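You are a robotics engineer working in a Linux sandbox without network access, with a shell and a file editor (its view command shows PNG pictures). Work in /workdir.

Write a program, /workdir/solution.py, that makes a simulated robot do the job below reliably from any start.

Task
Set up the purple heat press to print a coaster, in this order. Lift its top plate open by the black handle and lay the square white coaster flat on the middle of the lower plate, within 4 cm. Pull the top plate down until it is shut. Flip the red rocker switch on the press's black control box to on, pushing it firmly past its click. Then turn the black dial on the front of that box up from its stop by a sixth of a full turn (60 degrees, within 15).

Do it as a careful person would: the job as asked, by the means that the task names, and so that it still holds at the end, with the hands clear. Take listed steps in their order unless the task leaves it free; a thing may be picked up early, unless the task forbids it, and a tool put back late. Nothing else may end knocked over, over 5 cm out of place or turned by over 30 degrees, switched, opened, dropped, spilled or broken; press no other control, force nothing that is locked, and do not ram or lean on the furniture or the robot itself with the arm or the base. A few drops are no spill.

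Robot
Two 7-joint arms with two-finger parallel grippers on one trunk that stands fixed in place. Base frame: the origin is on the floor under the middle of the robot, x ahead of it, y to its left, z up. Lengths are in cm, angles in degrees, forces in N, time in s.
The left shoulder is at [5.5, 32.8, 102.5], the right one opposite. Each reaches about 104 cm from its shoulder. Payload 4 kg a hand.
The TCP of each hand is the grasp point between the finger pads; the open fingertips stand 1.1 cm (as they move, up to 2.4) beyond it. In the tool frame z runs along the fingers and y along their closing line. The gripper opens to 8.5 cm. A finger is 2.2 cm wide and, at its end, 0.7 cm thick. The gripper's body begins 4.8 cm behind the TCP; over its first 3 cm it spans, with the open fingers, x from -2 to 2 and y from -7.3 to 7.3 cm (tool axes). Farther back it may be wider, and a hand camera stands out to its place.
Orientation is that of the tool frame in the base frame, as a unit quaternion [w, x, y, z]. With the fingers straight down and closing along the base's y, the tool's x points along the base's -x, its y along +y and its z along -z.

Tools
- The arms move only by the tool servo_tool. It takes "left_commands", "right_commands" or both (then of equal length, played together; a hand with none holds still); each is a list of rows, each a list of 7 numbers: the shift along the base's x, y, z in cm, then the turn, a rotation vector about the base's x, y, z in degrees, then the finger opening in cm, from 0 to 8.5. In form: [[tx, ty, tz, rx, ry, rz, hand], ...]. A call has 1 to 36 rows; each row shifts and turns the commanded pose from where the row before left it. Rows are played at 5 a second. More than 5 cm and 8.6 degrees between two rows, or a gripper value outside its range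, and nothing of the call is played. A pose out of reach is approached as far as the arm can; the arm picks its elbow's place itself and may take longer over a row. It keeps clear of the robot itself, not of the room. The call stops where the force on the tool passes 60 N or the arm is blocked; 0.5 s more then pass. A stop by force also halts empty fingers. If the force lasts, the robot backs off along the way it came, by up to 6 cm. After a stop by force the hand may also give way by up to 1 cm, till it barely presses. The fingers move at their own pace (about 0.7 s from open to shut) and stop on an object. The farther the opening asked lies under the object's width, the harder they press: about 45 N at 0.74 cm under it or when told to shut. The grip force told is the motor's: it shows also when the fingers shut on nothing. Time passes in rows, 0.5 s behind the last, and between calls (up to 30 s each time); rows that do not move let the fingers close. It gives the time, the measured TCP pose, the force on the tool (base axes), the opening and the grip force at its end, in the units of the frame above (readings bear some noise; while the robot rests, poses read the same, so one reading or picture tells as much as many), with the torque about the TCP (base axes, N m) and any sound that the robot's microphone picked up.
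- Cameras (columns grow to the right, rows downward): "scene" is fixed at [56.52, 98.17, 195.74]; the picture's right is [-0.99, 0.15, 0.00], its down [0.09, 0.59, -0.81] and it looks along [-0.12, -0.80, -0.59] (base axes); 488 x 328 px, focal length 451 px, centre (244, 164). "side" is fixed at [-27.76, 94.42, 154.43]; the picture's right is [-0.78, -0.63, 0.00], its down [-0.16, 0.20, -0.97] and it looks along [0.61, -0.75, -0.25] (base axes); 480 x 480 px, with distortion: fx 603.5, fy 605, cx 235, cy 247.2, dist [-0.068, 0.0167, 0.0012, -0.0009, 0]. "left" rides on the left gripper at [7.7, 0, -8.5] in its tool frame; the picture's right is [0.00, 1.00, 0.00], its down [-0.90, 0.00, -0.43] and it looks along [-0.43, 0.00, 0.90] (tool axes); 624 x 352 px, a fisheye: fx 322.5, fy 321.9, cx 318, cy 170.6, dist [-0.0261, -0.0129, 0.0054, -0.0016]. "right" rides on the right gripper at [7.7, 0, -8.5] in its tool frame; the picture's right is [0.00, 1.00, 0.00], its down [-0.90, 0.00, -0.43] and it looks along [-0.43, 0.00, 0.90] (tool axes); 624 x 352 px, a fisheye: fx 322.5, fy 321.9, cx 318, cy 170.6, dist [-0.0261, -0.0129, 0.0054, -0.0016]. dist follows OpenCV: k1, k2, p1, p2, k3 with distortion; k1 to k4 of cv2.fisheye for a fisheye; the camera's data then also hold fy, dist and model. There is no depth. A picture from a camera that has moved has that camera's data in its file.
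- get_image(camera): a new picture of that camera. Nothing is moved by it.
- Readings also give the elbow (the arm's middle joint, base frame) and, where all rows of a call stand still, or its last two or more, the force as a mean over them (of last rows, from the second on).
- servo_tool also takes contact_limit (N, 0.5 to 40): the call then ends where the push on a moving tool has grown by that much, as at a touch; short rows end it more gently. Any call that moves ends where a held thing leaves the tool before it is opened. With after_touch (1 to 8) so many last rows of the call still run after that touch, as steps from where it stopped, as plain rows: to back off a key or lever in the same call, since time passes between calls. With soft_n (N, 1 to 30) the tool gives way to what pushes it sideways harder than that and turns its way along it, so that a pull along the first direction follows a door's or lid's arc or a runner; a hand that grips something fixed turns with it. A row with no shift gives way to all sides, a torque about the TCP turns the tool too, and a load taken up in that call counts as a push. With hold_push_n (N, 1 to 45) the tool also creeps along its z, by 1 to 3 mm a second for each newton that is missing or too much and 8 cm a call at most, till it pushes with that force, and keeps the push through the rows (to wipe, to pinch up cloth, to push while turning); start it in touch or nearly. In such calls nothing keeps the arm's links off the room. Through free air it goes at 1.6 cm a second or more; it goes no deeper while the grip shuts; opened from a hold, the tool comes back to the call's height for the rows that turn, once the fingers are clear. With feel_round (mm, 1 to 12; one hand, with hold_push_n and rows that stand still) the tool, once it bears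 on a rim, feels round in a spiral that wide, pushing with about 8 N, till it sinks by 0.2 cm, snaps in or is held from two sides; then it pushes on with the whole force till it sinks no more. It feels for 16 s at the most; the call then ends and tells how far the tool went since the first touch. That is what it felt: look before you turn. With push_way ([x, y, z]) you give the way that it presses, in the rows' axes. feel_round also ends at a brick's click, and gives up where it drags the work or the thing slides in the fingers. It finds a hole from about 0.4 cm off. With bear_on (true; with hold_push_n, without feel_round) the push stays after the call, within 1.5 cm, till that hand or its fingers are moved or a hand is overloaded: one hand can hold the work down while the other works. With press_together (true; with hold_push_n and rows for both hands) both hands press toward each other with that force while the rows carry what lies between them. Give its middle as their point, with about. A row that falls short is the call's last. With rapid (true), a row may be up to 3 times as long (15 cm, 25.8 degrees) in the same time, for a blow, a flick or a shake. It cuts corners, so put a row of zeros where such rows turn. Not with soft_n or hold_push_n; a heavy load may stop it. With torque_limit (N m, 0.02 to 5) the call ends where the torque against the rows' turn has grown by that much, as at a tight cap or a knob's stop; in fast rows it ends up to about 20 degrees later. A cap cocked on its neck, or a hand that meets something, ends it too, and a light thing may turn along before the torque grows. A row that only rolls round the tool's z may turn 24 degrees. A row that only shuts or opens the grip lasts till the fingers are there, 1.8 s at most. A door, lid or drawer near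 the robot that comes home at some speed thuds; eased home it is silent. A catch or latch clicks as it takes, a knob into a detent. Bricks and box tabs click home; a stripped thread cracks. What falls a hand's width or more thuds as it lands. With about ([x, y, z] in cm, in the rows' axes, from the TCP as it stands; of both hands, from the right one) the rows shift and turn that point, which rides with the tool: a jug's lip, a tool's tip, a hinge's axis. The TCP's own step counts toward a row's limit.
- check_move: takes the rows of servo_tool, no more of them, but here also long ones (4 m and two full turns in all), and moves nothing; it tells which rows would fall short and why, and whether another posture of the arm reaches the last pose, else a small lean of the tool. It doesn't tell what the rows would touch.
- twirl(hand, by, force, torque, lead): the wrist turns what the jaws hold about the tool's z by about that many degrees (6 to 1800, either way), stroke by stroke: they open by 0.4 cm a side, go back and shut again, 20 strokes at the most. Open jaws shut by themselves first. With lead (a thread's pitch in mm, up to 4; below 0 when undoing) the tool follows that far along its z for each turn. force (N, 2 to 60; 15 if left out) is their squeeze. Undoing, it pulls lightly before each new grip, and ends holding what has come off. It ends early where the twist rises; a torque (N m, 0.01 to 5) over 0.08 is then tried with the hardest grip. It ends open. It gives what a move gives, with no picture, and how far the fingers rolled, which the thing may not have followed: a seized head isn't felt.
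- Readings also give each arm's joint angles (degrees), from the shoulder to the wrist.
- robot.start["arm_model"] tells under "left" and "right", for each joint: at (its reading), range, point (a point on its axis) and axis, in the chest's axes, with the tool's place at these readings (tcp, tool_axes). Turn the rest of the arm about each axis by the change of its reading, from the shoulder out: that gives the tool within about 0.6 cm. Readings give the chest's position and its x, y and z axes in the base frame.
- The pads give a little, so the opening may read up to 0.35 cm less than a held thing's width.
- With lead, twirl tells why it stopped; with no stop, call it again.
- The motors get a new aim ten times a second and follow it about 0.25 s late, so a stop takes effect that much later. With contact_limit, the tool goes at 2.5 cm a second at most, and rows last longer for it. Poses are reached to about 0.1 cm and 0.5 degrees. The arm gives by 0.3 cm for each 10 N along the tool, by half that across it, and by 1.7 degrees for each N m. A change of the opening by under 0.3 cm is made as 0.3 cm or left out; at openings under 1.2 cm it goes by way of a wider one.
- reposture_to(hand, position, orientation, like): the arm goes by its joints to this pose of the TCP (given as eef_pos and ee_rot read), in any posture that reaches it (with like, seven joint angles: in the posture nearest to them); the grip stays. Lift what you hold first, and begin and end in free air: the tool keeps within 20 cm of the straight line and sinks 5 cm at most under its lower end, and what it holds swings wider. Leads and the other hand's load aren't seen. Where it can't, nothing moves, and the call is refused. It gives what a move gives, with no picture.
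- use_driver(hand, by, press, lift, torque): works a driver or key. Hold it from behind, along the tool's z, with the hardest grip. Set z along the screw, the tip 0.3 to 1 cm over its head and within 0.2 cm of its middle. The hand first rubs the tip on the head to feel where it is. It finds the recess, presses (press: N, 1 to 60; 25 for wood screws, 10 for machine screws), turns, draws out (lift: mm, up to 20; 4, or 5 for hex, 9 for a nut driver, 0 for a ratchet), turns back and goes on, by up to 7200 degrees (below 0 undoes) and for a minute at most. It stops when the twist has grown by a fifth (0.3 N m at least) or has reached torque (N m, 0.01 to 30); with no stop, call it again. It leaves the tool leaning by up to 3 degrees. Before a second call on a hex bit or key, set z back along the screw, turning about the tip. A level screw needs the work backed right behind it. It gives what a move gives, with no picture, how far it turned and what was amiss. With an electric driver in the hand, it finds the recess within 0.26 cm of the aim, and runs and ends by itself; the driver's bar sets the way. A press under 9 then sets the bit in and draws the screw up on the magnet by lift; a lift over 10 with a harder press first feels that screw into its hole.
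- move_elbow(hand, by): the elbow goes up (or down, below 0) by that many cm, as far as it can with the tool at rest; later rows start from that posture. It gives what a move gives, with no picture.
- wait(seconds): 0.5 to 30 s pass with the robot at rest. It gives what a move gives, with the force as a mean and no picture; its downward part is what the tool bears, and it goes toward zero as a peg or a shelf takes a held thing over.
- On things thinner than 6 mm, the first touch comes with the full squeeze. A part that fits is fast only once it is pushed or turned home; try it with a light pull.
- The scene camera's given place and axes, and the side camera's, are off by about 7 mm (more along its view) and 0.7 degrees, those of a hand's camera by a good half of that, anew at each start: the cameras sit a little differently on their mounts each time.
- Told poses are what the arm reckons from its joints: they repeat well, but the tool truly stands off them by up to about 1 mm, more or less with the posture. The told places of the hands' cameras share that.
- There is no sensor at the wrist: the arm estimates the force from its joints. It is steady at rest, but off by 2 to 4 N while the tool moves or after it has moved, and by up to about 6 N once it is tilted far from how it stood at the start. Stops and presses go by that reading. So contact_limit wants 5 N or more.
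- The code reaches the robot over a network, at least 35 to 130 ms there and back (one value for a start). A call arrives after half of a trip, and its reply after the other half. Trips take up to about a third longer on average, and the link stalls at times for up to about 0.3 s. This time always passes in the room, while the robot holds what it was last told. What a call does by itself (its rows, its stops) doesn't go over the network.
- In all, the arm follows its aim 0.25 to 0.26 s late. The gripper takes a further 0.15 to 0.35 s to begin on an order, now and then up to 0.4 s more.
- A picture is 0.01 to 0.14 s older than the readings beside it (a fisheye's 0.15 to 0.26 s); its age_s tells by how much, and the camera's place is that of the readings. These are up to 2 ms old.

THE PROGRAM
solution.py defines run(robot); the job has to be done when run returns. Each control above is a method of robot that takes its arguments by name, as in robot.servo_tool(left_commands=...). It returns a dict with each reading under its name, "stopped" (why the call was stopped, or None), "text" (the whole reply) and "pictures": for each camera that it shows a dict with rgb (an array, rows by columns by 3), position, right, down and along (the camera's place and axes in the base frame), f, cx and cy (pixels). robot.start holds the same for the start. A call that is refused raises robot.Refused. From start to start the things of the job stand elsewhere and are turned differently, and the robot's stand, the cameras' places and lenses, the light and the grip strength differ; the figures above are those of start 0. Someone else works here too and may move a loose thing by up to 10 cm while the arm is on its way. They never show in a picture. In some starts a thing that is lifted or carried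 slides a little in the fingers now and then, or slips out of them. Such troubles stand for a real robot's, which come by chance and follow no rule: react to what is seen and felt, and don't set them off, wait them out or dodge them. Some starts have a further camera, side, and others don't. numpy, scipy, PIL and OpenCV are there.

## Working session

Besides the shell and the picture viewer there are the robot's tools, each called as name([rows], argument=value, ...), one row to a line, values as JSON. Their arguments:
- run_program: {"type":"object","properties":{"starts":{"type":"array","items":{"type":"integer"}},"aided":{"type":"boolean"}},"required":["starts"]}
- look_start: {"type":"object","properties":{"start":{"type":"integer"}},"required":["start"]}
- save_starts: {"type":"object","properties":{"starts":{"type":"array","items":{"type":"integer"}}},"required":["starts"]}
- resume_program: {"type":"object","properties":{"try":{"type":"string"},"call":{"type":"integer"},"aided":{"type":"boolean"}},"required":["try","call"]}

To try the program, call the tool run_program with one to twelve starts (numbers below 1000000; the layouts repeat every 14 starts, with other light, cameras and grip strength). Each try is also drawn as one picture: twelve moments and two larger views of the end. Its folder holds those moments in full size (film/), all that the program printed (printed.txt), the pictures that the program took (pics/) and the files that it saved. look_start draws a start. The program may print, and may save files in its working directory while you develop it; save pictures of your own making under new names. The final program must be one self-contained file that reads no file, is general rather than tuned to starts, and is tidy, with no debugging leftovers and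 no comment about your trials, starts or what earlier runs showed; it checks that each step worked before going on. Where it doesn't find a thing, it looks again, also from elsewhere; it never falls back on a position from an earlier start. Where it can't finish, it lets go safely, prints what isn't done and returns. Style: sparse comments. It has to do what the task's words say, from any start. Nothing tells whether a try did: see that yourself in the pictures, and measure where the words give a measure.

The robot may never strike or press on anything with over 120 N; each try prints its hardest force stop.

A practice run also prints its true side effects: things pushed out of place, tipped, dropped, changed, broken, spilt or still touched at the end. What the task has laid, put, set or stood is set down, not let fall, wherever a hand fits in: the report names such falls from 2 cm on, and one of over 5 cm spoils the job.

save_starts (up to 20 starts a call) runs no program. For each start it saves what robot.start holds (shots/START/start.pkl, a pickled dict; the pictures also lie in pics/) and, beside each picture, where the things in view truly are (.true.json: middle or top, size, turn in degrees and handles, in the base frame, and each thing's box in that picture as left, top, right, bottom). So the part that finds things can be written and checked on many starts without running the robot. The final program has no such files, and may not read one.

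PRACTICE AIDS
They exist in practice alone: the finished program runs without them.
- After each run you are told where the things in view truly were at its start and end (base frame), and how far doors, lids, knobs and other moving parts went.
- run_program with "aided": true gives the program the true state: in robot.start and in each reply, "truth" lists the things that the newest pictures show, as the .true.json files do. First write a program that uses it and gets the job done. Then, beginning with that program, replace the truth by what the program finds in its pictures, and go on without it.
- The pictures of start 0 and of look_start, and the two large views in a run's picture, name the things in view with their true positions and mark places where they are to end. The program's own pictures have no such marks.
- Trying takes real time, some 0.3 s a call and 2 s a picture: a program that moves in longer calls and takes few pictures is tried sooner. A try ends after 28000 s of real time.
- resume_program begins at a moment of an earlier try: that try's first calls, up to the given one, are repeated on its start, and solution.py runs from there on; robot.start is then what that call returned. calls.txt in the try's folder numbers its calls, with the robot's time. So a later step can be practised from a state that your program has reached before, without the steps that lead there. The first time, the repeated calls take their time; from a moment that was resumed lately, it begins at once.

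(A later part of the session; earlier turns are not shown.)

View /workdir/view/a.png

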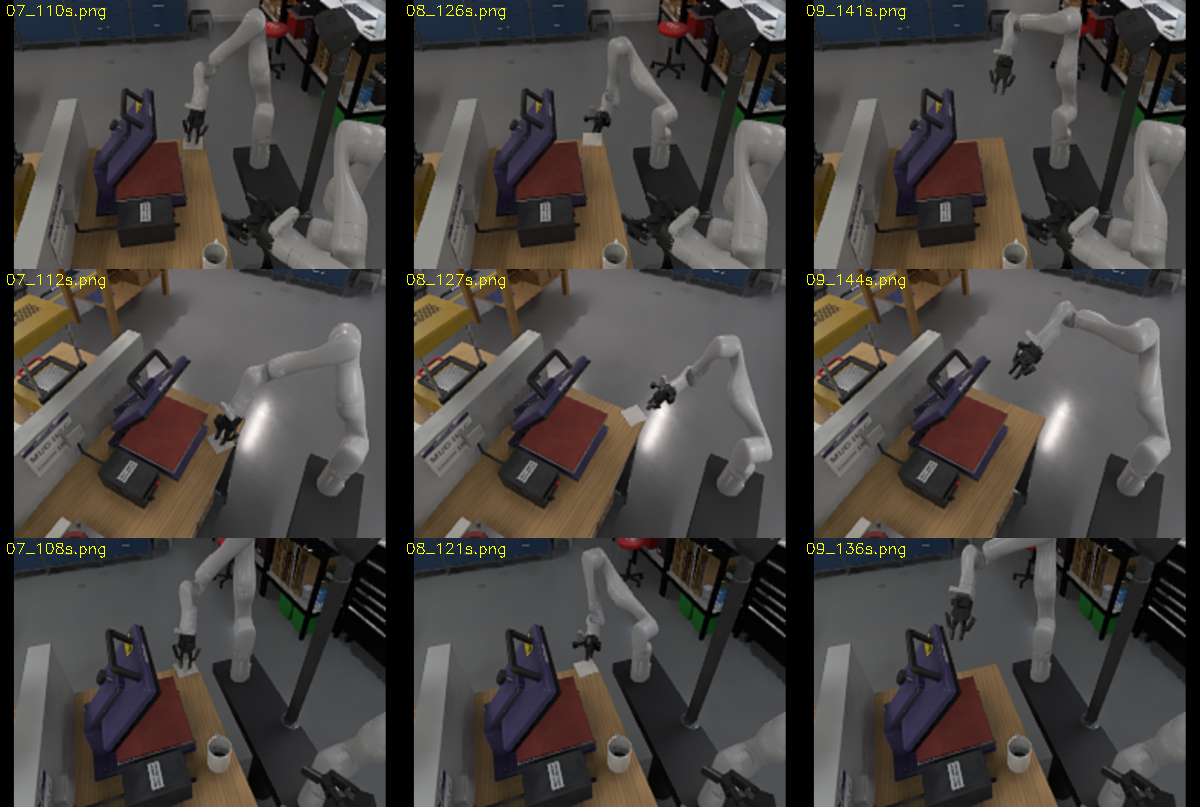

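```bash
cd /workdir; cat dev/main.py; ls runs | tail -20
```

```text
"""Load the heat press with the coaster, shut it, switch it on and set its dial."""
import cv2
import numpy as np
from scipy.ndimage import map_coordinates, uniform_filter
from scipy.optimize import least_squares
from scipy.spatial.transform import Rotation

# Colours as (log R/G, log B/G) after white balance.
GREY, WOOD, PURPLE, RED, YELLOW, BLUE = range(6)
CHROMA = np.array([[0, 0], [.22, -.35], [.08, .34], [.75, -.03], [.1, -.95], [-.4, .35]])

# The press in its own frame: origin on the bench under the middle of the lower plate, x to the back.
# Its parts are rounded boxes: colour, low corner, high corner, rounding.
FIXED_PARTS = [
    (PURPLE, (-13.85, -13.9, 0), (21, 13.9, 2), .3),
    (GREY, (-12.85, -14.7, 6.9), (12.9, 14.7, 8.15), .1),
    (RED, (-12.75, -14.8, 8.15), (12.8, 14.8, 9.2), .1),
    (GREY, (-7.9, 17, 0), (12, 28.9, 9.9), .5),
    (RED, (-8.65, 18.7, 2.5), (-7.9, 20.25, 5.1), .1),
    (RED, (-8, 18.5, 6.7), (-7.9, 27.45, 8.5), .05),
]
LID_PARTS = [
    (GREY, (-12.7, -14.7, 9.2), (13, 14.7, 11), .1),
    (PURPLE, (-12.9, -14.95, 11), (12.9, 14.9, 13.45), .6),
    (PURPLE, (-3, -4.1, 13.4), (18, 4.1, 16), .6),
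    (YELLOW, (-9.7, -13.05, 13.45), (-6.25, -5, 13.55), .05),
    (GREY, (-11.1, -8, 20.4), (-8.9, 8, 22.6), 1.1),
    (GREY, (-11, -9, 12.3), (-9, -7, 22), 1),
    (GREY, (-11, 7, 12.3), (-9, 9, 22), 1),
]
HINGE = np.array([18, 0, 12.5])
HANDLE = np.array([-10, 0, 21.5])
LABEL = np.array([-8, -9, 13.5])
ROCKER = np.array([-8.8, 19.5, 2.8])
DIAL = np.array([-10.3, 25.2, 3.8])
LID_OPEN = 50
PLATE_TOP, PLATE_SIDE = 9.2, -14.8
COASTER_SIDE, COASTER_THICKNESS = 9.5, .5
LANE = -21.3  # x at which the coaster passes the foot of the press at any turn
EDGE_MARGIN = 1.6  # how far the overhanging coaster's middle stays on the bench

UPPER_ARM, FOREARM, WRIST_TO_TCP, TCP_TO_TIP = 42.08, 31.44, 30.95, 2.35
UP = np.array([0, 0, 1.])


class Failed(Exception):
    """A step that could not be finished."""


def unit(v):
    return v / np.linalg.norm(v, axis=-1, keepdims=True)


def turn(x, y, z):
    return Rotation.from_rotvec([x, y, z], degrees=True).as_matrix()


def turn_between(start, end):
    return Rotation.from_matrix(end @ start.T).as_rotvec(degrees=True)


def tool(heading, pitch, roll=0):
    """Tool axes for fingers that point along this heading and this far down, camera on top."""
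    return turn(0, 0, heading) @ turn(0, pitch, 0) @ turn(roll, 0, 0) @ [[0, 0, 1], [0, -1, 0], [1, 0, 0]]


def grid(*ranges):
    return np.stack(np.meshgrid(*ranges, indexing="ij"), -1).squeeze()


def sample(image, pixels, outside=0.):
    return map_coordinates(image, [pixels[..., 1], pixels[..., 0]], order=1, cval=outside)


def chroma(rgb):
    smooth = cv2.GaussianBlur(rgb.astype(np.float32), (0, 0), .9) + 6
    return np.log(smooth[..., ::2] / smooth[..., 1:2])


def colour_cast(rgb):
    """The commonest near-grey chroma."""
    light = rgb.mean(-1)
    counts = np.histogram2d(*chroma(rgb)[(light > 45) & (light < 235)].T, bins=70, range=[[-.35, .35]] * 2)[0]
    values = (np.arange(70) - 34.5) * .01
    counts = cv2.GaussianBlur(counts, (0, 0), 1.5) * np.exp(-(values[:, None] ** 2 + values ** 2) / .034)
    return values[list(np.unravel_index(counts.argmax(), counts.shape))]


class View:
    """One hand camera picture with its colour classes and the lid angle that it shows."""

    def __init__(self, picture, side, cast, lid):
        self.lens, self.side, self.lid = picture, side, lid
        self.eye = np.array(picture["position"], float)
        self.axes = np.array([picture[key] for key in ("right", "down", "along")], float)
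        rgb = picture["rgb"] * np.exp([-cast[0], 0, -cast[1]])
        distance = ((chroma(rgb) - CHROMA[:, None, None]) ** 2).sum(-1)
        weight = np.exp((distance.min(0) - distance) / .03)
        self.colours = weight / weight.sum(0)
        self.channels = np.moveaxis(cv2.GaussianBlur(rgb, (0, 0), .6), -1, 0)
        self.whiteness = np.log(cv2.GaussianBlur(rgb, (0, 0), .8).min(-1) + 8)

    def placed(self, mount):
        """Eye and axes, corrected for how the camera sits on its mount."""
        return self.eye + mount[:3] @ self.axes, turn(*mount[3:]) @ self.axes

    def project(self, points, mount):
        eye, axes = self.placed(mount)
        local = (points - eye) @ axes.T
        off_axis = np.hypot(local[..., 0], local[..., 1]) + 1e-9
        angle = np.minimum(np.arctan2(off_axis, local[..., 2]), 1.5)
        scale = angle * np.polyval([*self.lens["dist"][::-1], 1], angle ** 2) / off_axis
        focal, centre = [self.lens["f"], self.lens["fy"]], [self.lens["cx"], self.lens["cy"]]
        return local[..., :2] * scale[..., None] * focal + centre


def parts(lid):
    """Colour, middle, half size, rounding and axes of every part at this lid angle."""
    for group, axes in ((FIXED_PARTS, np.eye(3)), (LID_PARTS, turn(0, lid, 0))):
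        for colour, low, high, rounding in group:
            middle = HINGE + axes @ (np.add(low, high) / 2 - HINGE)
            yield colour, middle, np.subtract(high, low) / 2, rounding, axes


def first_hit(eye, points, model):
    """Index of the part that the ray to each point meets first, or -1."""
    nearest, index = np.full(len(points), np.inf), np.full(len(points), -1)
    for i, (_, middle, half, rounding, axes) in enumerate(model):
        start, way = (eye - middle) @ axes, (points - eye) @ axes + 1e-9
        ends = (np.multiply.outer([-1, 1], half - .3 * rounding)[:, None] - start) / way
        enter = ends.min(0).max(-1)
        hit = (enter < ends.max(0).min(-1)) & (enter > 0) & (enter < nearest)
        nearest[hit], index[hit] = enter[hit], i
    return index


def outline(eye, lid):
    """Visible silhouette points of the press, their outward normals and the colours inside and outside."""
    model = list(parts(lid))
    points, normals, owner = [], [], []
    for i, (_, middle, half, rounding, axes) in enumerate(model):
        core, local = half - rounding, (eye - middle) @ axes
        for a, b, c in ((0, 1, 2), (1, 2, 0), (2, 0, 1)):
            for sign_b, sign_c in ((1, 1), (1, -1), (-1, 1), (-1, -1)):
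                if core[a] < .6 or (sign_b * local[b] > core[b]) == (sign_c * local[c] > core[c]):
                    continue
                edge = np.zeros((int(4 + core[a]), 3))
                edge[:, a] = np.linspace(.3 - core[a], core[a] - .3, len(edge))
                edge[:, b], edge[:, c] = sign_b * core[b], sign_c * core[c]
                normal = unit(np.cross(edge - local, np.eye(3)[a]))
                normal *= np.sign(sign_b * normal[:, b] + sign_c * normal[:, c])[:, None]
                points.append(middle + (edge + rounding * normal) @ axes.T)
                normals.append(normal @ axes.T)
                owner += [i] * len(edge)
    points, normals = np.vstack(points), np.vstack(normals)
    colours = np.array([part[0] for part in model] + [WOOD])
    inside, outside = colours[owner], colours[first_hit(eye, points + .3 * normals, model)]
    seen = (first_hit(eye, points - .3 * normals, model) == owner) & (inside != outside)
    return points[seen], normals[seen], inside[seen], outside[seen]


def match_edges(view, pixels, across, inside, outside, reach):
    """For each outline pixel, the nearby place where its two colours meet, and whether there is one."""
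    steps = np.arange(-reach - 4, reach + 4.1, .5)
    lines = pixels[:, None] + steps[:, None] * across[:, None]
    sums = np.cumsum([sample(image, lines) for image in view.colours], -1)
    means = (sums[..., 6:] - sums[..., :-6]) / 6
    each = np.arange(len(pixels))
    score = (means[inside, each, :-10] + means[outside, each, 10:]) / 2
    slope = sum(np.diff(sample(image, lines, np.nan))[:, 8:-7] ** 2 for image in view.channels)
    steps = steps[8:-8] + .25
    best = (score - .15 * np.abs(steps) / reach).argmax(1)
    shift = steps[best]
    for _ in range(4):
        weight = slope * np.exp(-(steps - shift[:, None]) ** 2 / 4) + 1e-9
        shift = weight @ steps / weight.sum(1)
    return pixels + shift[:, None] * across, (score[each, best] > .8) & np.isfinite(shift)


def vote(views, colour, points, size):
    """The grid point round which the pictures agree best on this colour."""
    votes = sum(sample(view.colours[colour], view.project(points, np.zeros(6))) for view in views)
    votes = uniform_filter(votes ** 3, size, mode="constant")
    return points[np.unravel_index(votes.argmax(), votes.shape)]


class Press:
    """The press's frame, fitted to the hand pictures together with both cameras' mounts."""

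    def __init__(self):
        self.state = np.zeros(16)  # x, y, z, yaw, left mount, right mount
        self.views = []

    @property
    def axes(self):
        return turn(0, 0, self.state[3])

    def to_base(self, points):
        return points @ self.axes.T + self.state[:3]

    def from_base(self, points):
        return (points - self.state[:3]) @ self.axes

    def mount(self, view):
        return self.state[4:10] if view.side == "left" else self.state[10:]

    def pixels(self, view, points):
        return view.project(self.to_base(points), self.mount(view))

    def edges(self, view, reach):
        points, normals, inside, outside = outline(self.from_base(view.placed(self.mount(view))[0]), view.lid)
        pixels = self.pixels(view, points)
        across = unit(self.pixels(view, points + .1 * normals) - pixels + 1e-9)
        found, good = match_edges(view, pixels, across, inside, outside, reach)
        return points[good], found[good], across[good]

    def agreement(self, view):
        points, found, _ = self.edges(view, 3)
        return np.exp(-((self.pixels(view, points) - found) ** 2).sum(1) / 4).sum()

    def fit(self, reaches):
        for reach in reaches:
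            edges = [self.edges(view, reach) for view in self.views]

            def misfit(state):
                self.state = state
                errors = np.concatenate([((self.pixels(view, points) - found) * across).sum(1)
                                         for view, (points, found, across) in zip(self.views, edges)])
                return np.r_[errors / (1 + (errors * 4 / reach) ** 2) ** .25 / 2, state[4:] / .3]

            self.state = least_squares(misfit, self.state, max_nfev=6).x

    def refine(self, *views):
        self.views += views
        self.fit([6, 4])

    def search(self, views):
        """Find the purple body, then its yellow label, then the turn at which the edges fit best."""
        body = vote(views, PURPLE, grid(np.r_[30:120:2.], np.r_[-60:60:2.], np.r_[70:130:2.]), (15, 17, 5))
        label = vote(views, YELLOW, body + grid(np.r_[-36:16:.7], np.r_[-30:30:.7], np.r_[-12:24:.7]), (5, 9, 3))
        self.views, fits = list(views), []
        for yaw in range(-45, 46, 15):
            self.state = np.r_[label - turn(0, 0, yaw) @ LABEL, yaw, np.zeros(12)]
            self.fit([14, 8, 4])
            fits.append((sorted(map(self.agreement, views))[-2], self.state))
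        second_best_view, state = max(fits, key=lambda fit: fit[0])
        self.state = state if second_best_view > 55 else np.zeros(16)
        return self.state.any()

    def lid_angle(self, view):
        def agreement_at(angle):
            view.lid = angle
            return self.agreement(view)

        rough = max(range(0, LID_OPEN + 3, 2), key=agreement_at)
        view.lid = max(rough + np.r_[-1.5:1.6:.5], key=agreement_at)
        return view.lid

    def bench_edge(self, view):
        """y at which the lane meets the long straight end of the wood to the right of the press, or None."""
        points = grid(np.r_[LANE - 5:20:.5], np.r_[-60:PLATE_SIDE:.1], 0)
        found = []
        for slant in np.r_[-.4:.41:.02]:
            slanted = points + (points[..., :1] - LANE) * [0, slant, 0]
            wood = sample(view.colours[WOOD], self.pixels(view, slanted)).mean(0)
            step = np.convolve(wood, np.repeat([1, -1], 6) / 6, "valid")
            found.append((step.max(), points[0, step.argmax() + 6, 1] - .05))
        share, edge = max(found)
        return edge if share > .4 else None

    def best_square(self, view, low, high, floor):
        """The best bright coaster-sized square on a level area: the share of its outline seen, and its middle."""
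        cell, margin = .2, 40
        points = grid(*(np.r_[a - cell * margin:b + cell * margin:cell] for a, b in zip(low, high)),
                      floor + COASTER_THICKNESS / 2)
        pixels = self.pixels(view, points)
        white = cv2.GaussianBlur(sample(view.whiteness, pixels, np.nan), (0, 0), 1.3)
        slope = np.nan_to_num(np.dstack(np.gradient(white)))
        grey = np.minimum(1.5 * cv2.GaussianBlur(sample(view.colours[GREY], pixels), (0, 0), 7), 1)
        best = 0
        for yaw in range(0, 90, 3):
            score = 0
            for side in range(4):
                out, along = turn(0, 0, yaw + 90 * side)[:2, :2].T
                edge = np.tanh(np.maximum(-slope @ out - 1.5 * np.abs(slope @ along), 0) / .05)
                spots = (out + np.linspace(-.9, .9, 40)[:, None] * along) * COASTER_SIDE / 2 / cell
                line = np.zeros((2 * margin + 1, 2 * margin + 1))
                np.add.at(line, tuple(np.rint(spots.T).astype(int) + margin), 1 / 160)
                score += cv2.filter2D(edge, -1, line)
            best = np.maximum(best, (score * grey)[margin:-margin, margin:-margin])
        return best.max(), points[margin:, margin:][np.unravel_index(best.argmax(), best.shape)]

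    def coaster(self, view):
        """The coaster's middle, on the bench or on the lower plate, or None."""
        score, middle = max(self.best_square(view, (-32, -36), (18, 46), 0),
                            self.best_square(view, (-14, -16), (14, 16), PLATE_TOP), key=lambda found: found[0])
        return middle if score > .7 else None

    def coaster_near(self, view, expected, reach):
        """The middle of the partly hidden coaster, if it lies near the expected place, or None."""
        score, middle = self.best_square(view, expected[:2] - 5, expected[:2] + 5, expected[2] - COASTER_THICKNESS / 2)
        return middle if score > .4 and np.linalg.norm(middle - expected) < reach else None

    def display_lit(self, view):
        pixels = self.pixels(view, grid(-8, np.r_[19:27:.1], np.r_[6.9:8.3:.1]))
        return np.percentile(sample(view.channels[0] - view.channels[1], pixels), 92) > 50


class Hand:
    """One arm, commanded in the press's frame."""

    def __init__(self, robot, side, press):
        self.robot, self.side, self.press = robot, side, press
        self.mirror = 1 if side == "right" else -1
        self.shoulder = np.add(robot.start["chest position"], [6, -33 * self.mirror, 0])
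        self.reply, self.opening, self.cast, self.clicks = robot.start, 8.5, None, 0

    @property
    def position(self):
        return self.press.from_base(np.array(self.reply[self.side + "_eef_pos"]))
< truncated lines 322-357 >
...axes
        poses = [(self.position, self.axes)] + [(np.asarray(point, float), axes) for point in points]
        return self.follow(poses, **options) and np.linalg.norm(self.position - points[-1]) < 1.5

    def grip(self, opening):
        self.opening = opening
        self.move(self.position)

    def withdraw(self, distance):
        return self.move(self.position - distance * self.axes[:, 2], step=2)

    def wrist(self, position, axes):
        return self.press.to_base(position - WRIST_TO_TCP * axes[:, 2]) - self.shoulder

    def steepest(self, position, pitch, axes_at):
        """The tool axes, at this pitch or a flatter one, that keep the wrist well within reach."""
        while pitch > 20 and np.linalg.norm(self.wrist(position, axes_at(pitch))) > 70:
            pitch -= .25
        return axes_at(pitch)

    def posture(self, position, axes):
        """Joint angles for this pose with the elbow straight above the line from shoulder to wrist."""
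        wrist = self.wrist(position, axes)
        span = np.clip(np.linalg.norm(wrist), 25, UPPER_ARM + FOREARM - .5)
        heading = np.degrees(np.arctan2(wrist[1], wrist[0]))
        bend = np.degrees(np.arccos((span ** 2 - UPPER_ARM ** 2 - FOREARM ** 2) / (2 * UPPER_ARM * FOREARM)))
        lean = np.degrees(np.arctan2(np.hypot(*wrist[:2]), wrist[2])
                          - np.arccos((span ** 2 + UPPER_ARM ** 2 - FOREARM ** 2) / (2 * UPPER_ARM * span)))
        forearm = turn(0, 0, heading) @ turn(0, lean + bend, 0)
        a, b, c = Rotation.from_matrix(forearm.T @ self.press.axes @ axes @ turn(0, 0, 180)).as_euler("ZYZ", True)
        return np.array([self.mirror * heading, lean, 0, bend, -self.mirror * a, b, -self.mirror * c])

    def travel(self, position, axes):
        """Go through free air to a pose, in a posture that leaves the joints room."""
        position = np.array(position, float)
        try:
            self.reply = self.robot.reposture_to(
                hand=self.side, position=self.press.to_base(position).tolist(),
                orientation=np.roll(Rotation.from_matrix(self.press.axes @ axes).as_quat(), 1).tolist(),
                like=self.posture(position, axes).tolist())
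        except self.robot.Refused:
            self.move(position, axes=axes)
        if np.linalg.norm(self.position - position) > 2:
            raise Failed(f"the {self.side} hand did not get where it was sent")


def handle_at(angle):
    return HINGE + turn(0, angle, 0) @ (HANDLE - HINGE)


class Job:
    """The right hand works the lid and the coaster while the left one watches; the left works the controls."""

    def __init__(self, robot):
        self.press = Press()
        self.left, self.right = Hand(robot, "left", self.press), Hand(robot, "right", self.press)
        self.lid, self.bench_edge = 0., None

    def park_left(self):
        self.left.travel((-24, 48, 36), tool(-58, 6))

    def park_right(self):
        self.right.travel((-24, -27, 38), tool(35, 24))

    def watch(self):
        view = self.left.look(self.lid)
        self.lid = self.press.lid_angle(view)
        return view

    def survey(self):
        for hand in (self.left, self.right):
            hand.move(hand.position + [-2, 0, 15])
        views = []
        for height, heading in ((128, 38), (136, 15), (136, 60)):
            for hand in (self.left, self.right):
                hand.travel((38, -34 * hand.mirror, height), tool(heading * hand.mirror, 24))
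                views.append(hand.look(0))
            if self.press.search(views):
                break
        else:
            raise Failed("the press was not found")
        self.left.travel((-20, 34, 26), tool(-40, 42))
        self.press.refine(self.left.look(0))
        self.park_left()
        for position, axes in (((-22, -22, 32), tool(40, 36)), ((-26, -20, 30), tool(-10, 55))):
            self.right.travel(position, axes)
            view = self.right.look(0)
            self.press.refine(view)
            self.bench_edge = self.press.bench_edge(view)
            if self.bench_edge is not None:
                return
        raise Failed("there is no bench edge at which to pick up the coaster")

    def handle_axes(self, angle):
        return self.right.steepest(handle_at(max(angle, 8)), 78 - .6 * max(angle, 8),
                                   lambda pitch: tool(0, pitch) @ turn(8, 0, 0) @ turn(0, 0, 90))

    def clear_of_handle(self, angle):
        share = angle / LID_OPEN
        return handle_at(angle) - (14 - 6 * share) * self.handle_axes(angle)[:, 2] - [3 + 9 * share, 0, 0]

    def take_handle(self):
        hand, axes = self.right, self.handle_axes(self.lid)
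        hand.grip(5.5)
        hand.travel(self.clear_of_handle(self.lid), axes)
        self.press.refine(hand.look(self.lid))
        bar, inward = handle_at(self.lid), axes[:, 2]
        if hand.move(bar - 6 * inward, axes=axes) and hand.move(bar + .5 * inward, axes=axes, contact_limit=15):
            hand.grip(0)
        return 1.7 < hand.width < 2.8

    def swing_lid(self, goal):
        stops = np.r_[-4:9:.5, 9:LID_OPEN:1.5, LID_OPEN]
        stops = stops[(stops - self.lid) * (stops - goal) <= 0]
        angles = [self.lid, *sorted(stops, reverse=goal < self.lid)]
        if self.right.follow([(handle_at(angle), self.handle_axes(angle)) for angle in angles]):
            self.lid = goal
            return True
        return False

    def leave_handle(self):
        self.right.grip(5)
        self.right.withdraw(6)
        self.watch()
        self.right.move(self.clear_of_handle(self.lid))

    def open_lid(self):
        for _ in range(4):
            if self.take_handle():
                self.swing_lid(LID_OPEN)
            self.leave_handle()
            if self.lid > LID_OPEN - 5:
                self.right.grip(3)
                self.right.travel((-28, -12, 28), tool(45, 45))
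                self.press.refine(self.right.look(self.lid))
                return
        raise Failed("the top plate would not open")

    def find_coaster(self):
        elsewhere = [((-26, -34, 22), tool(60, 50)), ((-28, -12, 28), tool(45, 45)), ((-29, 10, 24), tool(50, 55)),
                     ((-26, -34, 26), tool(35, 35)), ((-12, -40, 24), tool(70, 40))]
        for hand, pose in [(self.right, None), (self.left, None)] + [(self.right, pose) for pose in elsewhere]:
            if pose:
                hand.travel(*pose)
            middle = self.press.coaster(hand.look(self.lid))
            if middle is not None:
                return middle
        raise Failed("the coaster was not found")

    def slide(self, middle, stops, axes, hover):
        """Press two fingertips on the coaster and slide it through the stops, as long as it is seen to follow."""
        hand = self.right
        above = UP * COASTER_THICKNESS / 2 - axes @ [-1.1, 0, TCP_TO_TIP] + [0, .5, 0]
        hand.travel(middle + above + hover, axes)
        middle = self.press.coaster_near(hand.look(self.lid), middle, 3)
        if middle is None:
            return
        touch = middle + above
        if hand.move(touch + 4 * UP, axes=axes):
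            hand.move(touch - UP, step=.3, contact_limit=6)
        if hand.reply["stopped"]:
            for stop in stops:
                middle = self.press.coaster_near(hand.look(self.lid), (hand.position - above) * [1, 1, 0] + middle * UP, 1.3)
                if middle is None:
                    break
                here = hand.position
                way = [(here + shift, axes) for shift in (0, 0, 0, 0, np.r_[stop - middle[:2], 0])]
                if not hand.follow(way, step=1.4, hold_push_n=8, push_way=[0, 0, -1]):
                    break
        hand.move(hand.position + 2 * UP, hand.position + .8 * np.array(hover))

    def slide_to_edge(self, middle):
        goal = self.bench_edge + EDGE_MARGIN
        first, last = max(middle[1], goal + 3), goal + 3
        stops = [(LANE, y) for y in np.linspace(first, last, 1 + int(np.ceil((first - last) / 16)))] + [(LANE, goal)]
        axes = self.right.steepest(middle, 62, lambda pitch: tool(60, pitch))
        self.slide(middle, np.array(stops), axes, (-3, -5, 14))

    def holds_coaster(self):
        return .25 < self.right.width < .9

    def pinch(self, middle, axes):
        """Take the overhanging coaster by its faces, with the fingertips just short of the bench."""
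        hand, inward = self.right, axes[:, 2]
        grasp = middle - inward * ((middle[1] - self.bench_edge + 1) / inward[1] + TCP_TO_TIP)
        hand.travel(grasp - 7 * inward + 8 * UP, axes)
        if hand.move(grasp - 6 * inward, axes=axes, contact_limit=10):
            if not hand.move(grasp, axes=axes, step=1, contact_limit=8):
                hand.withdraw(.4)
            if np.linalg.norm(hand.position - grasp) < 1.5:
                hand.grip(0)
        return self.holds_coaster()

    def carry(self, middle):
        """Bring the coaster from the bench's edge to the side of the lower plate, or back if the way is blocked."""
        hand, axes = self.right, tool(65, 0, 90)
        if self.pinch(middle, axes):
            grasp = hand.position
            rest = np.array([-6, PLATE_SIDE - 1 - TCP_TO_TIP * axes[1, 2], PLATE_TOP + COASTER_THICKNESS / 2])
            way = [grasp + 2 * UP, grasp + [0, 4, 4.5], np.array([-12, grasp[1] + 4, PLATE_TOP + 3]), rest + 2.5 * UP]
            if not hand.move(*way, axes=axes, step=2) and self.holds_coaster():
                hand.move(*[point for point in way[:0:-1] if point[0] < hand.position[0]], way[0], step=2)
                rest = grasp
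            if self.holds_coaster():
                hand.move(rest - UP, step=.25, contact_limit=5)
        hand.grip(3)
        hand.withdraw(7)
        hand.move(hand.position + [-2, 0, 7])
        hand.travel((-10, -27, 21), tool(55, 40))

    def place_coaster(self):
        for _ in range(14):
            middle = self.find_coaster()
            if middle[2] > PLATE_TOP:
                if np.hypot(*middle[:2]) < 1.5:
                    self.right.move((-20, -10, 22))
                    return
                self.slide(middle, np.zeros((1, 2)), tool(55, 40), (-7, -8, 9))
            elif -.4 < middle[1] - self.bench_edge - EDGE_MARGIN < .7 and abs(middle[0] - LANE) < 2:
                self.carry(middle)
            else:
                self.slide_to_edge(middle)
        raise Failed("the coaster did not get to the middle of the lower plate")

    def coaster_centred(self):
        return self.press.coaster_near(self.left.look(self.lid), UP * (PLATE_TOP + COASTER_THICKNESS / 2), 3) is not None

    def shut_lid(self):
        for _ in range(4):
            held, clicks = self.take_handle(), self.right.clicks
            if self.lid > LID_OPEN - 5 and not self.coaster_centred():
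                self.leave_handle()
                self.place_coaster()
                continue
            if held and self.swing_lid(-1.5):
                while self.right.clicks == clicks and self.right.force[2] < 40 and self.lid > -4:
                    if not self.swing_lid(self.lid - .5):
                        break
            self.leave_handle()
            if self.lid <= 1.5:
                self.park_right()
                return
        raise Failed("the top plate would not shut")

    def face_controls(self):
        self.left.travel((-18, 28, 17), tool(-25, 42))
        return self.left.look(self.lid)

    def push_past_click(self):
        """Push straight ahead until a click is heard and the push is firm, then ease off."""
        hand, clicks, unloaded, depth = self.left, self.left.clicks, self.left.force[0], 0
        hand.move(hand.position + [2, 0, 0], step=.15, contact_limit=5)
        while depth < 3.5 and unloaded - hand.force[0] < (12 if hand.clicks > clicks else 42):
            depth += .2
            if not hand.move(hand.position + [.2, 0, 0], step=.15):
                break
        hand.move(hand.position - [depth + 1.2, 0, 0], step=1)

    def switch_on(self):
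        hand, axes = self.left, turn(-25, 0, 0) @ tool(0, 75)
        hand.travel((-16, 22, 20), tool(0, 55, -70))
        self.press.refine(hand.look(self.lid))
        hand.grip(0)
        self.press.refine(self.face_controls())
        for raised in (0, -.3, .3):
            before = ROCKER + [-1.2, 0, raised] - axes @ [1.1, 0, TCP_TO_TIP]
            if hand.move(before - 12 * axes[:, 2], axes=axes, step=2) and hand.move(before, contact_limit=10):
                self.push_past_click()
            hand.withdraw(12)
            if self.press.display_lit(self.face_controls()):
                return
        raise Failed("the display did not light up")

    def set_dial(self):
        # At its stop the dial's fin leans 60 degrees left: it is set when the flat grip on it stands upright.
        hand, upright = self.left, tool(0, 78)
        axes, depth = turn(-45, 0, 0) @ upright, 0
        for _ in range(4):
            fin = DIAL + [depth, 0, 0]
            grasp = fin - 1.3 * axes[:, 2]
            hand.grip(3.4)
            hand.move(grasp - 10 * axes[:, 2] + [0, -2, 3], grasp - 4 * axes[:, 2], axes=axes, step=1.5)
            if hand.move(grasp, axes=axes, step=.7, contact_limit=10):
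                hand.grip(0)
            if .5 < hand.width < 1.1:
                offset, gripped = hand.position - fin, hand.axes
                hand.follow([(fin + turn(a, 0, 0) @ offset, turn(a, 0, 0) @ gripped) for a in range(0, 46, 5)])
            done = .5 < hand.width < 1.1 and abs(turn_between(upright, hand.axes)[0]) < 5
            depth += -.35 if hand.width > 1.1 else .35 if hand.width < .5 else 0
            hand.grip(3.4)
            hand.withdraw(12)
            lit = self.press.display_lit(self.face_controls())
            if done and lit:
                self.park_left()
                return
        raise Failed("the dial did not turn with the fingers")

    def let_go(self):
        for hand in (self.right, self.left):
            if hand.opening == 0:
                hand.grip(4)
                hand.withdraw(8)


def run(robot):
    job = Job(robot)
    steps = [("find the press", job.survey), ("open the top plate", job.open_lid),
             ("lay the coaster on the lower plate", job.place_coaster), ("shut the top plate", job.shut_lid),
             ("switch the press on", job.switch_on), ("turn the dial", job.set_dial)]
    for index, (_, step) in enumerate(steps):
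        try:
            step()
        except (Failed, robot.Refused) as error:
            job.let_go()
            print(f"Stopped: {error}. Not done: {'; '.join(name for name, _ in steps[index:])}.")
            return
    print("The coaster is in the shut press, the switch is on and the dial is set.")
014_start12
014_start8
015_start20
015_start21
015_start22
015_start23
015_start24
015_start25
015_start26
015_start27
015_start28
015_start29
015_start30
015_start31
016_start0
016_start1
016_start2
016_start3
016_start7
016_start9
```

```bash
cd /workdir; sed -n 262,325p dev/main.py; cat dev/wrap.py; cat dev/inj.py
```

```text
        found = []
        for slant in np.r_[-.4:.41:.02]:
            slanted = points + (points[..., :1] - LANE) * [0, slant, 0]
            wood = sample(view.colours[WOOD], self.pixels(view, slanted)).mean(0)
            step = np.convolve(wood, np.repeat([1, -1], 6) / 6, "valid")
            found.append((step.max(), points[0, step.argmax() + 6, 1] - .05))
        share, edge = max(found)
        return edge if share > .4 else None

    def best_square(self, view, low, high, floor):
        """The best bright coaster-sized square on a level area: the share of its outline seen, and its middle."""
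        cell, margin = .2, 40
        points = grid(*(np.r_[a - cell * margin:b + cell * margin:cell] for a, b in zip(low, high)),
                      floor + COASTER_THICKNESS / 2)
        pixels = self.pixels(view, points)
        white = cv2.GaussianBlur(sample(view.whiteness, pixels, np.nan), (0, 0), 1.3)
        slope = np.nan_to_num(np.dstack(np.gradient(white)))
        grey = np.minimum(1.5 * cv2.GaussianBlur(sample(view.colours[GREY], pixels), (0, 0), 7), 1)
        best = 0
        for yaw in range(0, 90, 3):
            score = 0
            for side in range(4):
                out, along = turn(0, 0, yaw + 90 * side)[:2, :2].T
                edge = np.tanh(np.maximum(-slope @ out - 1.5 * np.abs(slope @ along), 0) / .05)
                spots = (out + np.linspace(-.9, .9, 40)[:, None] * along) * COASTER_SIDE / 2 / cell
                line = np.zeros((2 * margin + 1, 2 * margin + 1))
                np.add.at(line, tuple(np.rint(spots.T).astype(int) + margin), 1 / 160)
                score += cv2.filter2D(edge, -1, line)
            best = np.maximum(best, (score * grey)[margin:-margin, margin:-margin])
        return best.max(), points[margin:, margin:][np.unravel_index(best.argmax(), best.shape)]

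    def coaster(self, view):
        """The coaster's middle, on the bench or on the lower plate, or None."""
        score, middle = max(self.best_square(view, (-32, -36), (18, 46), 0),
                            self.best_square(view, (-14, -16), (14, 16), PLATE_TOP), key=lambda found: found[0])
        return middle if score > .7 else None

    def coaster_near(self, view, expected, reach):
        """The middle of the partly hidden coaster, if it lies near the expected place, or None."""
        score, middle = self.best_square(view, expected[:2] - 5, expected[:2] + 5, expected[2] - COASTER_THICKNESS / 2)
        return middle if score > .4 and np.linalg.norm(middle - expected) < reach else None

    def display_lit(self, view):
        pixels = self.pixels(view, grid(-8, np.r_[19:27:.1], np.r_[6.9:8.3:.1]))
        return np.percentile(sample(view.channels[0] - view.channels[1], pixels), 92) > 50


class Hand:
    """One arm, commanded in the press's frame."""

    def __init__(self, robot, side, press):
        self.robot, self.side, self.press = robot, side, press
        self.mirror = 1 if side == "right" else -1
        self.shoulder = np.add(robot.start["chest position"], [6, -33 * self.mirror, 0])
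        self.reply, self.opening, self.cast, self.clicks = robot.start, 8.5, None, 0

    @property
    def position(self):
        return self.press.from_base(np.array(self.reply[self.side + "_eef_pos"]))

    @property
    def axes(self):
        return self.press.axes.T @ Rotation.from_quat(np.roll(self.reply[self.side + "_ee_rot"], -1)).as_matrix()



# ---- development logging ----
import sys, pickle, traceback
_run = run
def run(robot):
    np.set_printoptions(precision=2, suppress=True, linewidth=220)
    f = open('log.txt', 'w', buffering=1)
    S = {'job': None, 'n': 0}; pics = {}
    def log(*a): print(*a, file=f)
    def where():
        return '/'.join([fr.name for fr in traceback.extract_stack() if hasattr(Job, fr.name) and fr.name != '__init__'][-2:])
    class Proxy:
        start, Refused = robot.start, robot.Refused
        def __getattr__(s, name):
            def call(**k):
                S['n'] += 1
                try: o = getattr(robot, name)(**k)
                except robot.Refused as e:
                    log(S['n'], where(), name, 'REFUSED', str(e)[:200]); raise
                P = S['job'].press
                if name == 'get_image':
                    p = dict(o['pictures'][k['camera']]); p['side'] = k['camera']; p['lid'] = S['job'].lid; p['where'] = where()
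                    p['state'] = P.state.copy(); p['truth'] = o.get('truth'); pics[str(S['n'])] = p
                    log(S['n'], where(), 'PIC', k['camera']); return o
                n = k.get('hand') or ('left' if 'left_commands' in k else 'right')
                extra = [x[:90] for x in o['text'].split('\n') if not x.startswith(('left_', 'right_', 'chest', 'time', 'stops so far', 'right joints allow', 'left joints allow'))]
                log(S['n'], where(), n[0], name[:3], 't%.0f' % o['time'], P.from_base(np.array(o[n + '_eef_pos'])), 'f', np.round(o[n + '_contact_force']).astype(int), 'w', o[n + '_grip_width'],
                    'q', np.round(o[n + '_joint angles']).astype(int), *extra)
                return o
            return call
    init = Job.__init__
    def jinit(s, r): init(s, r); S['job'] = s
    saved = {(Job, '__init__'): init}; Job.__init__ = jinit
    def spy(cls, name, show):
        fn = getattr(cls, name); saved[cls, name] = fn
        def g(s, *a, **k):
            r = fn(s, *a, **k); log('     ', name, show(s, r, a)); return r
        setattr(cls, name, g)
    spy(Press, 'refine', lambda s, r, a: (s.state[:4], round(s.agreement(a[0]))))
    spy(Press, 'search', lambda s, r, a: (s.state[:4], [round(s.agreement(v)) for v in a[0]]))
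    spy(Press, 'best_square', lambda s, r, a: '%.2f %s' % r)
    for nm in ('lid_angle', 'bench_edge', 'display_lit'): spy(Press, nm, lambda s, r, a: r)
    try: _run(Proxy())
    except Exception: traceback.print_exc(file=f); traceback.print_exc(limit=-2, file=sys.stdout)
    for (cls, name), fn in saved.items(): setattr(cls, name, fn)
    pickle.dump({'pics': pics, 'state': S['job'].press.state, 'views': [(v.lens['position'], v.lid) for v in S['job'].press.views]}, open('data.pkl', 'wb'))
    print('calls', S['n'], 'press', S['job'].press.state[:4])


# ---- fault injection: drop during the carry ----
_follow = Hand.follow
def follow(s, poses, step=3., **o):
    if len(poses) == 5 and s.opening == 0 and step == 2 and not getattr(s, 'dropped', 0):
        s.dropped = 1
        y = [t for t in s.robot.start['truth'] if t['name'] == 'coaster blank'][0]['centre'][1]
        u = {-9.1: 1., 9.8: 2., 3.3: 3., -24.1: 3.45, -12.4: 3.65, -16.0: 3.85}[y]
        k = int(u); p = poses[k][0] + (u - k) * (poses[min(k + 1, 4)][0] - poses[k][0])
        _follow(s, poses[:k + 1] + [(p, poses[k][1])], step)
        s.grip(3); s.move(s.position); print('dropped at', u, s.position)
        return False
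    return _follow(s, poses, step, **o)
Hand.follow = follow
def _stop(s): raise Failed('enough')
Job.shut_lid = _stop
```

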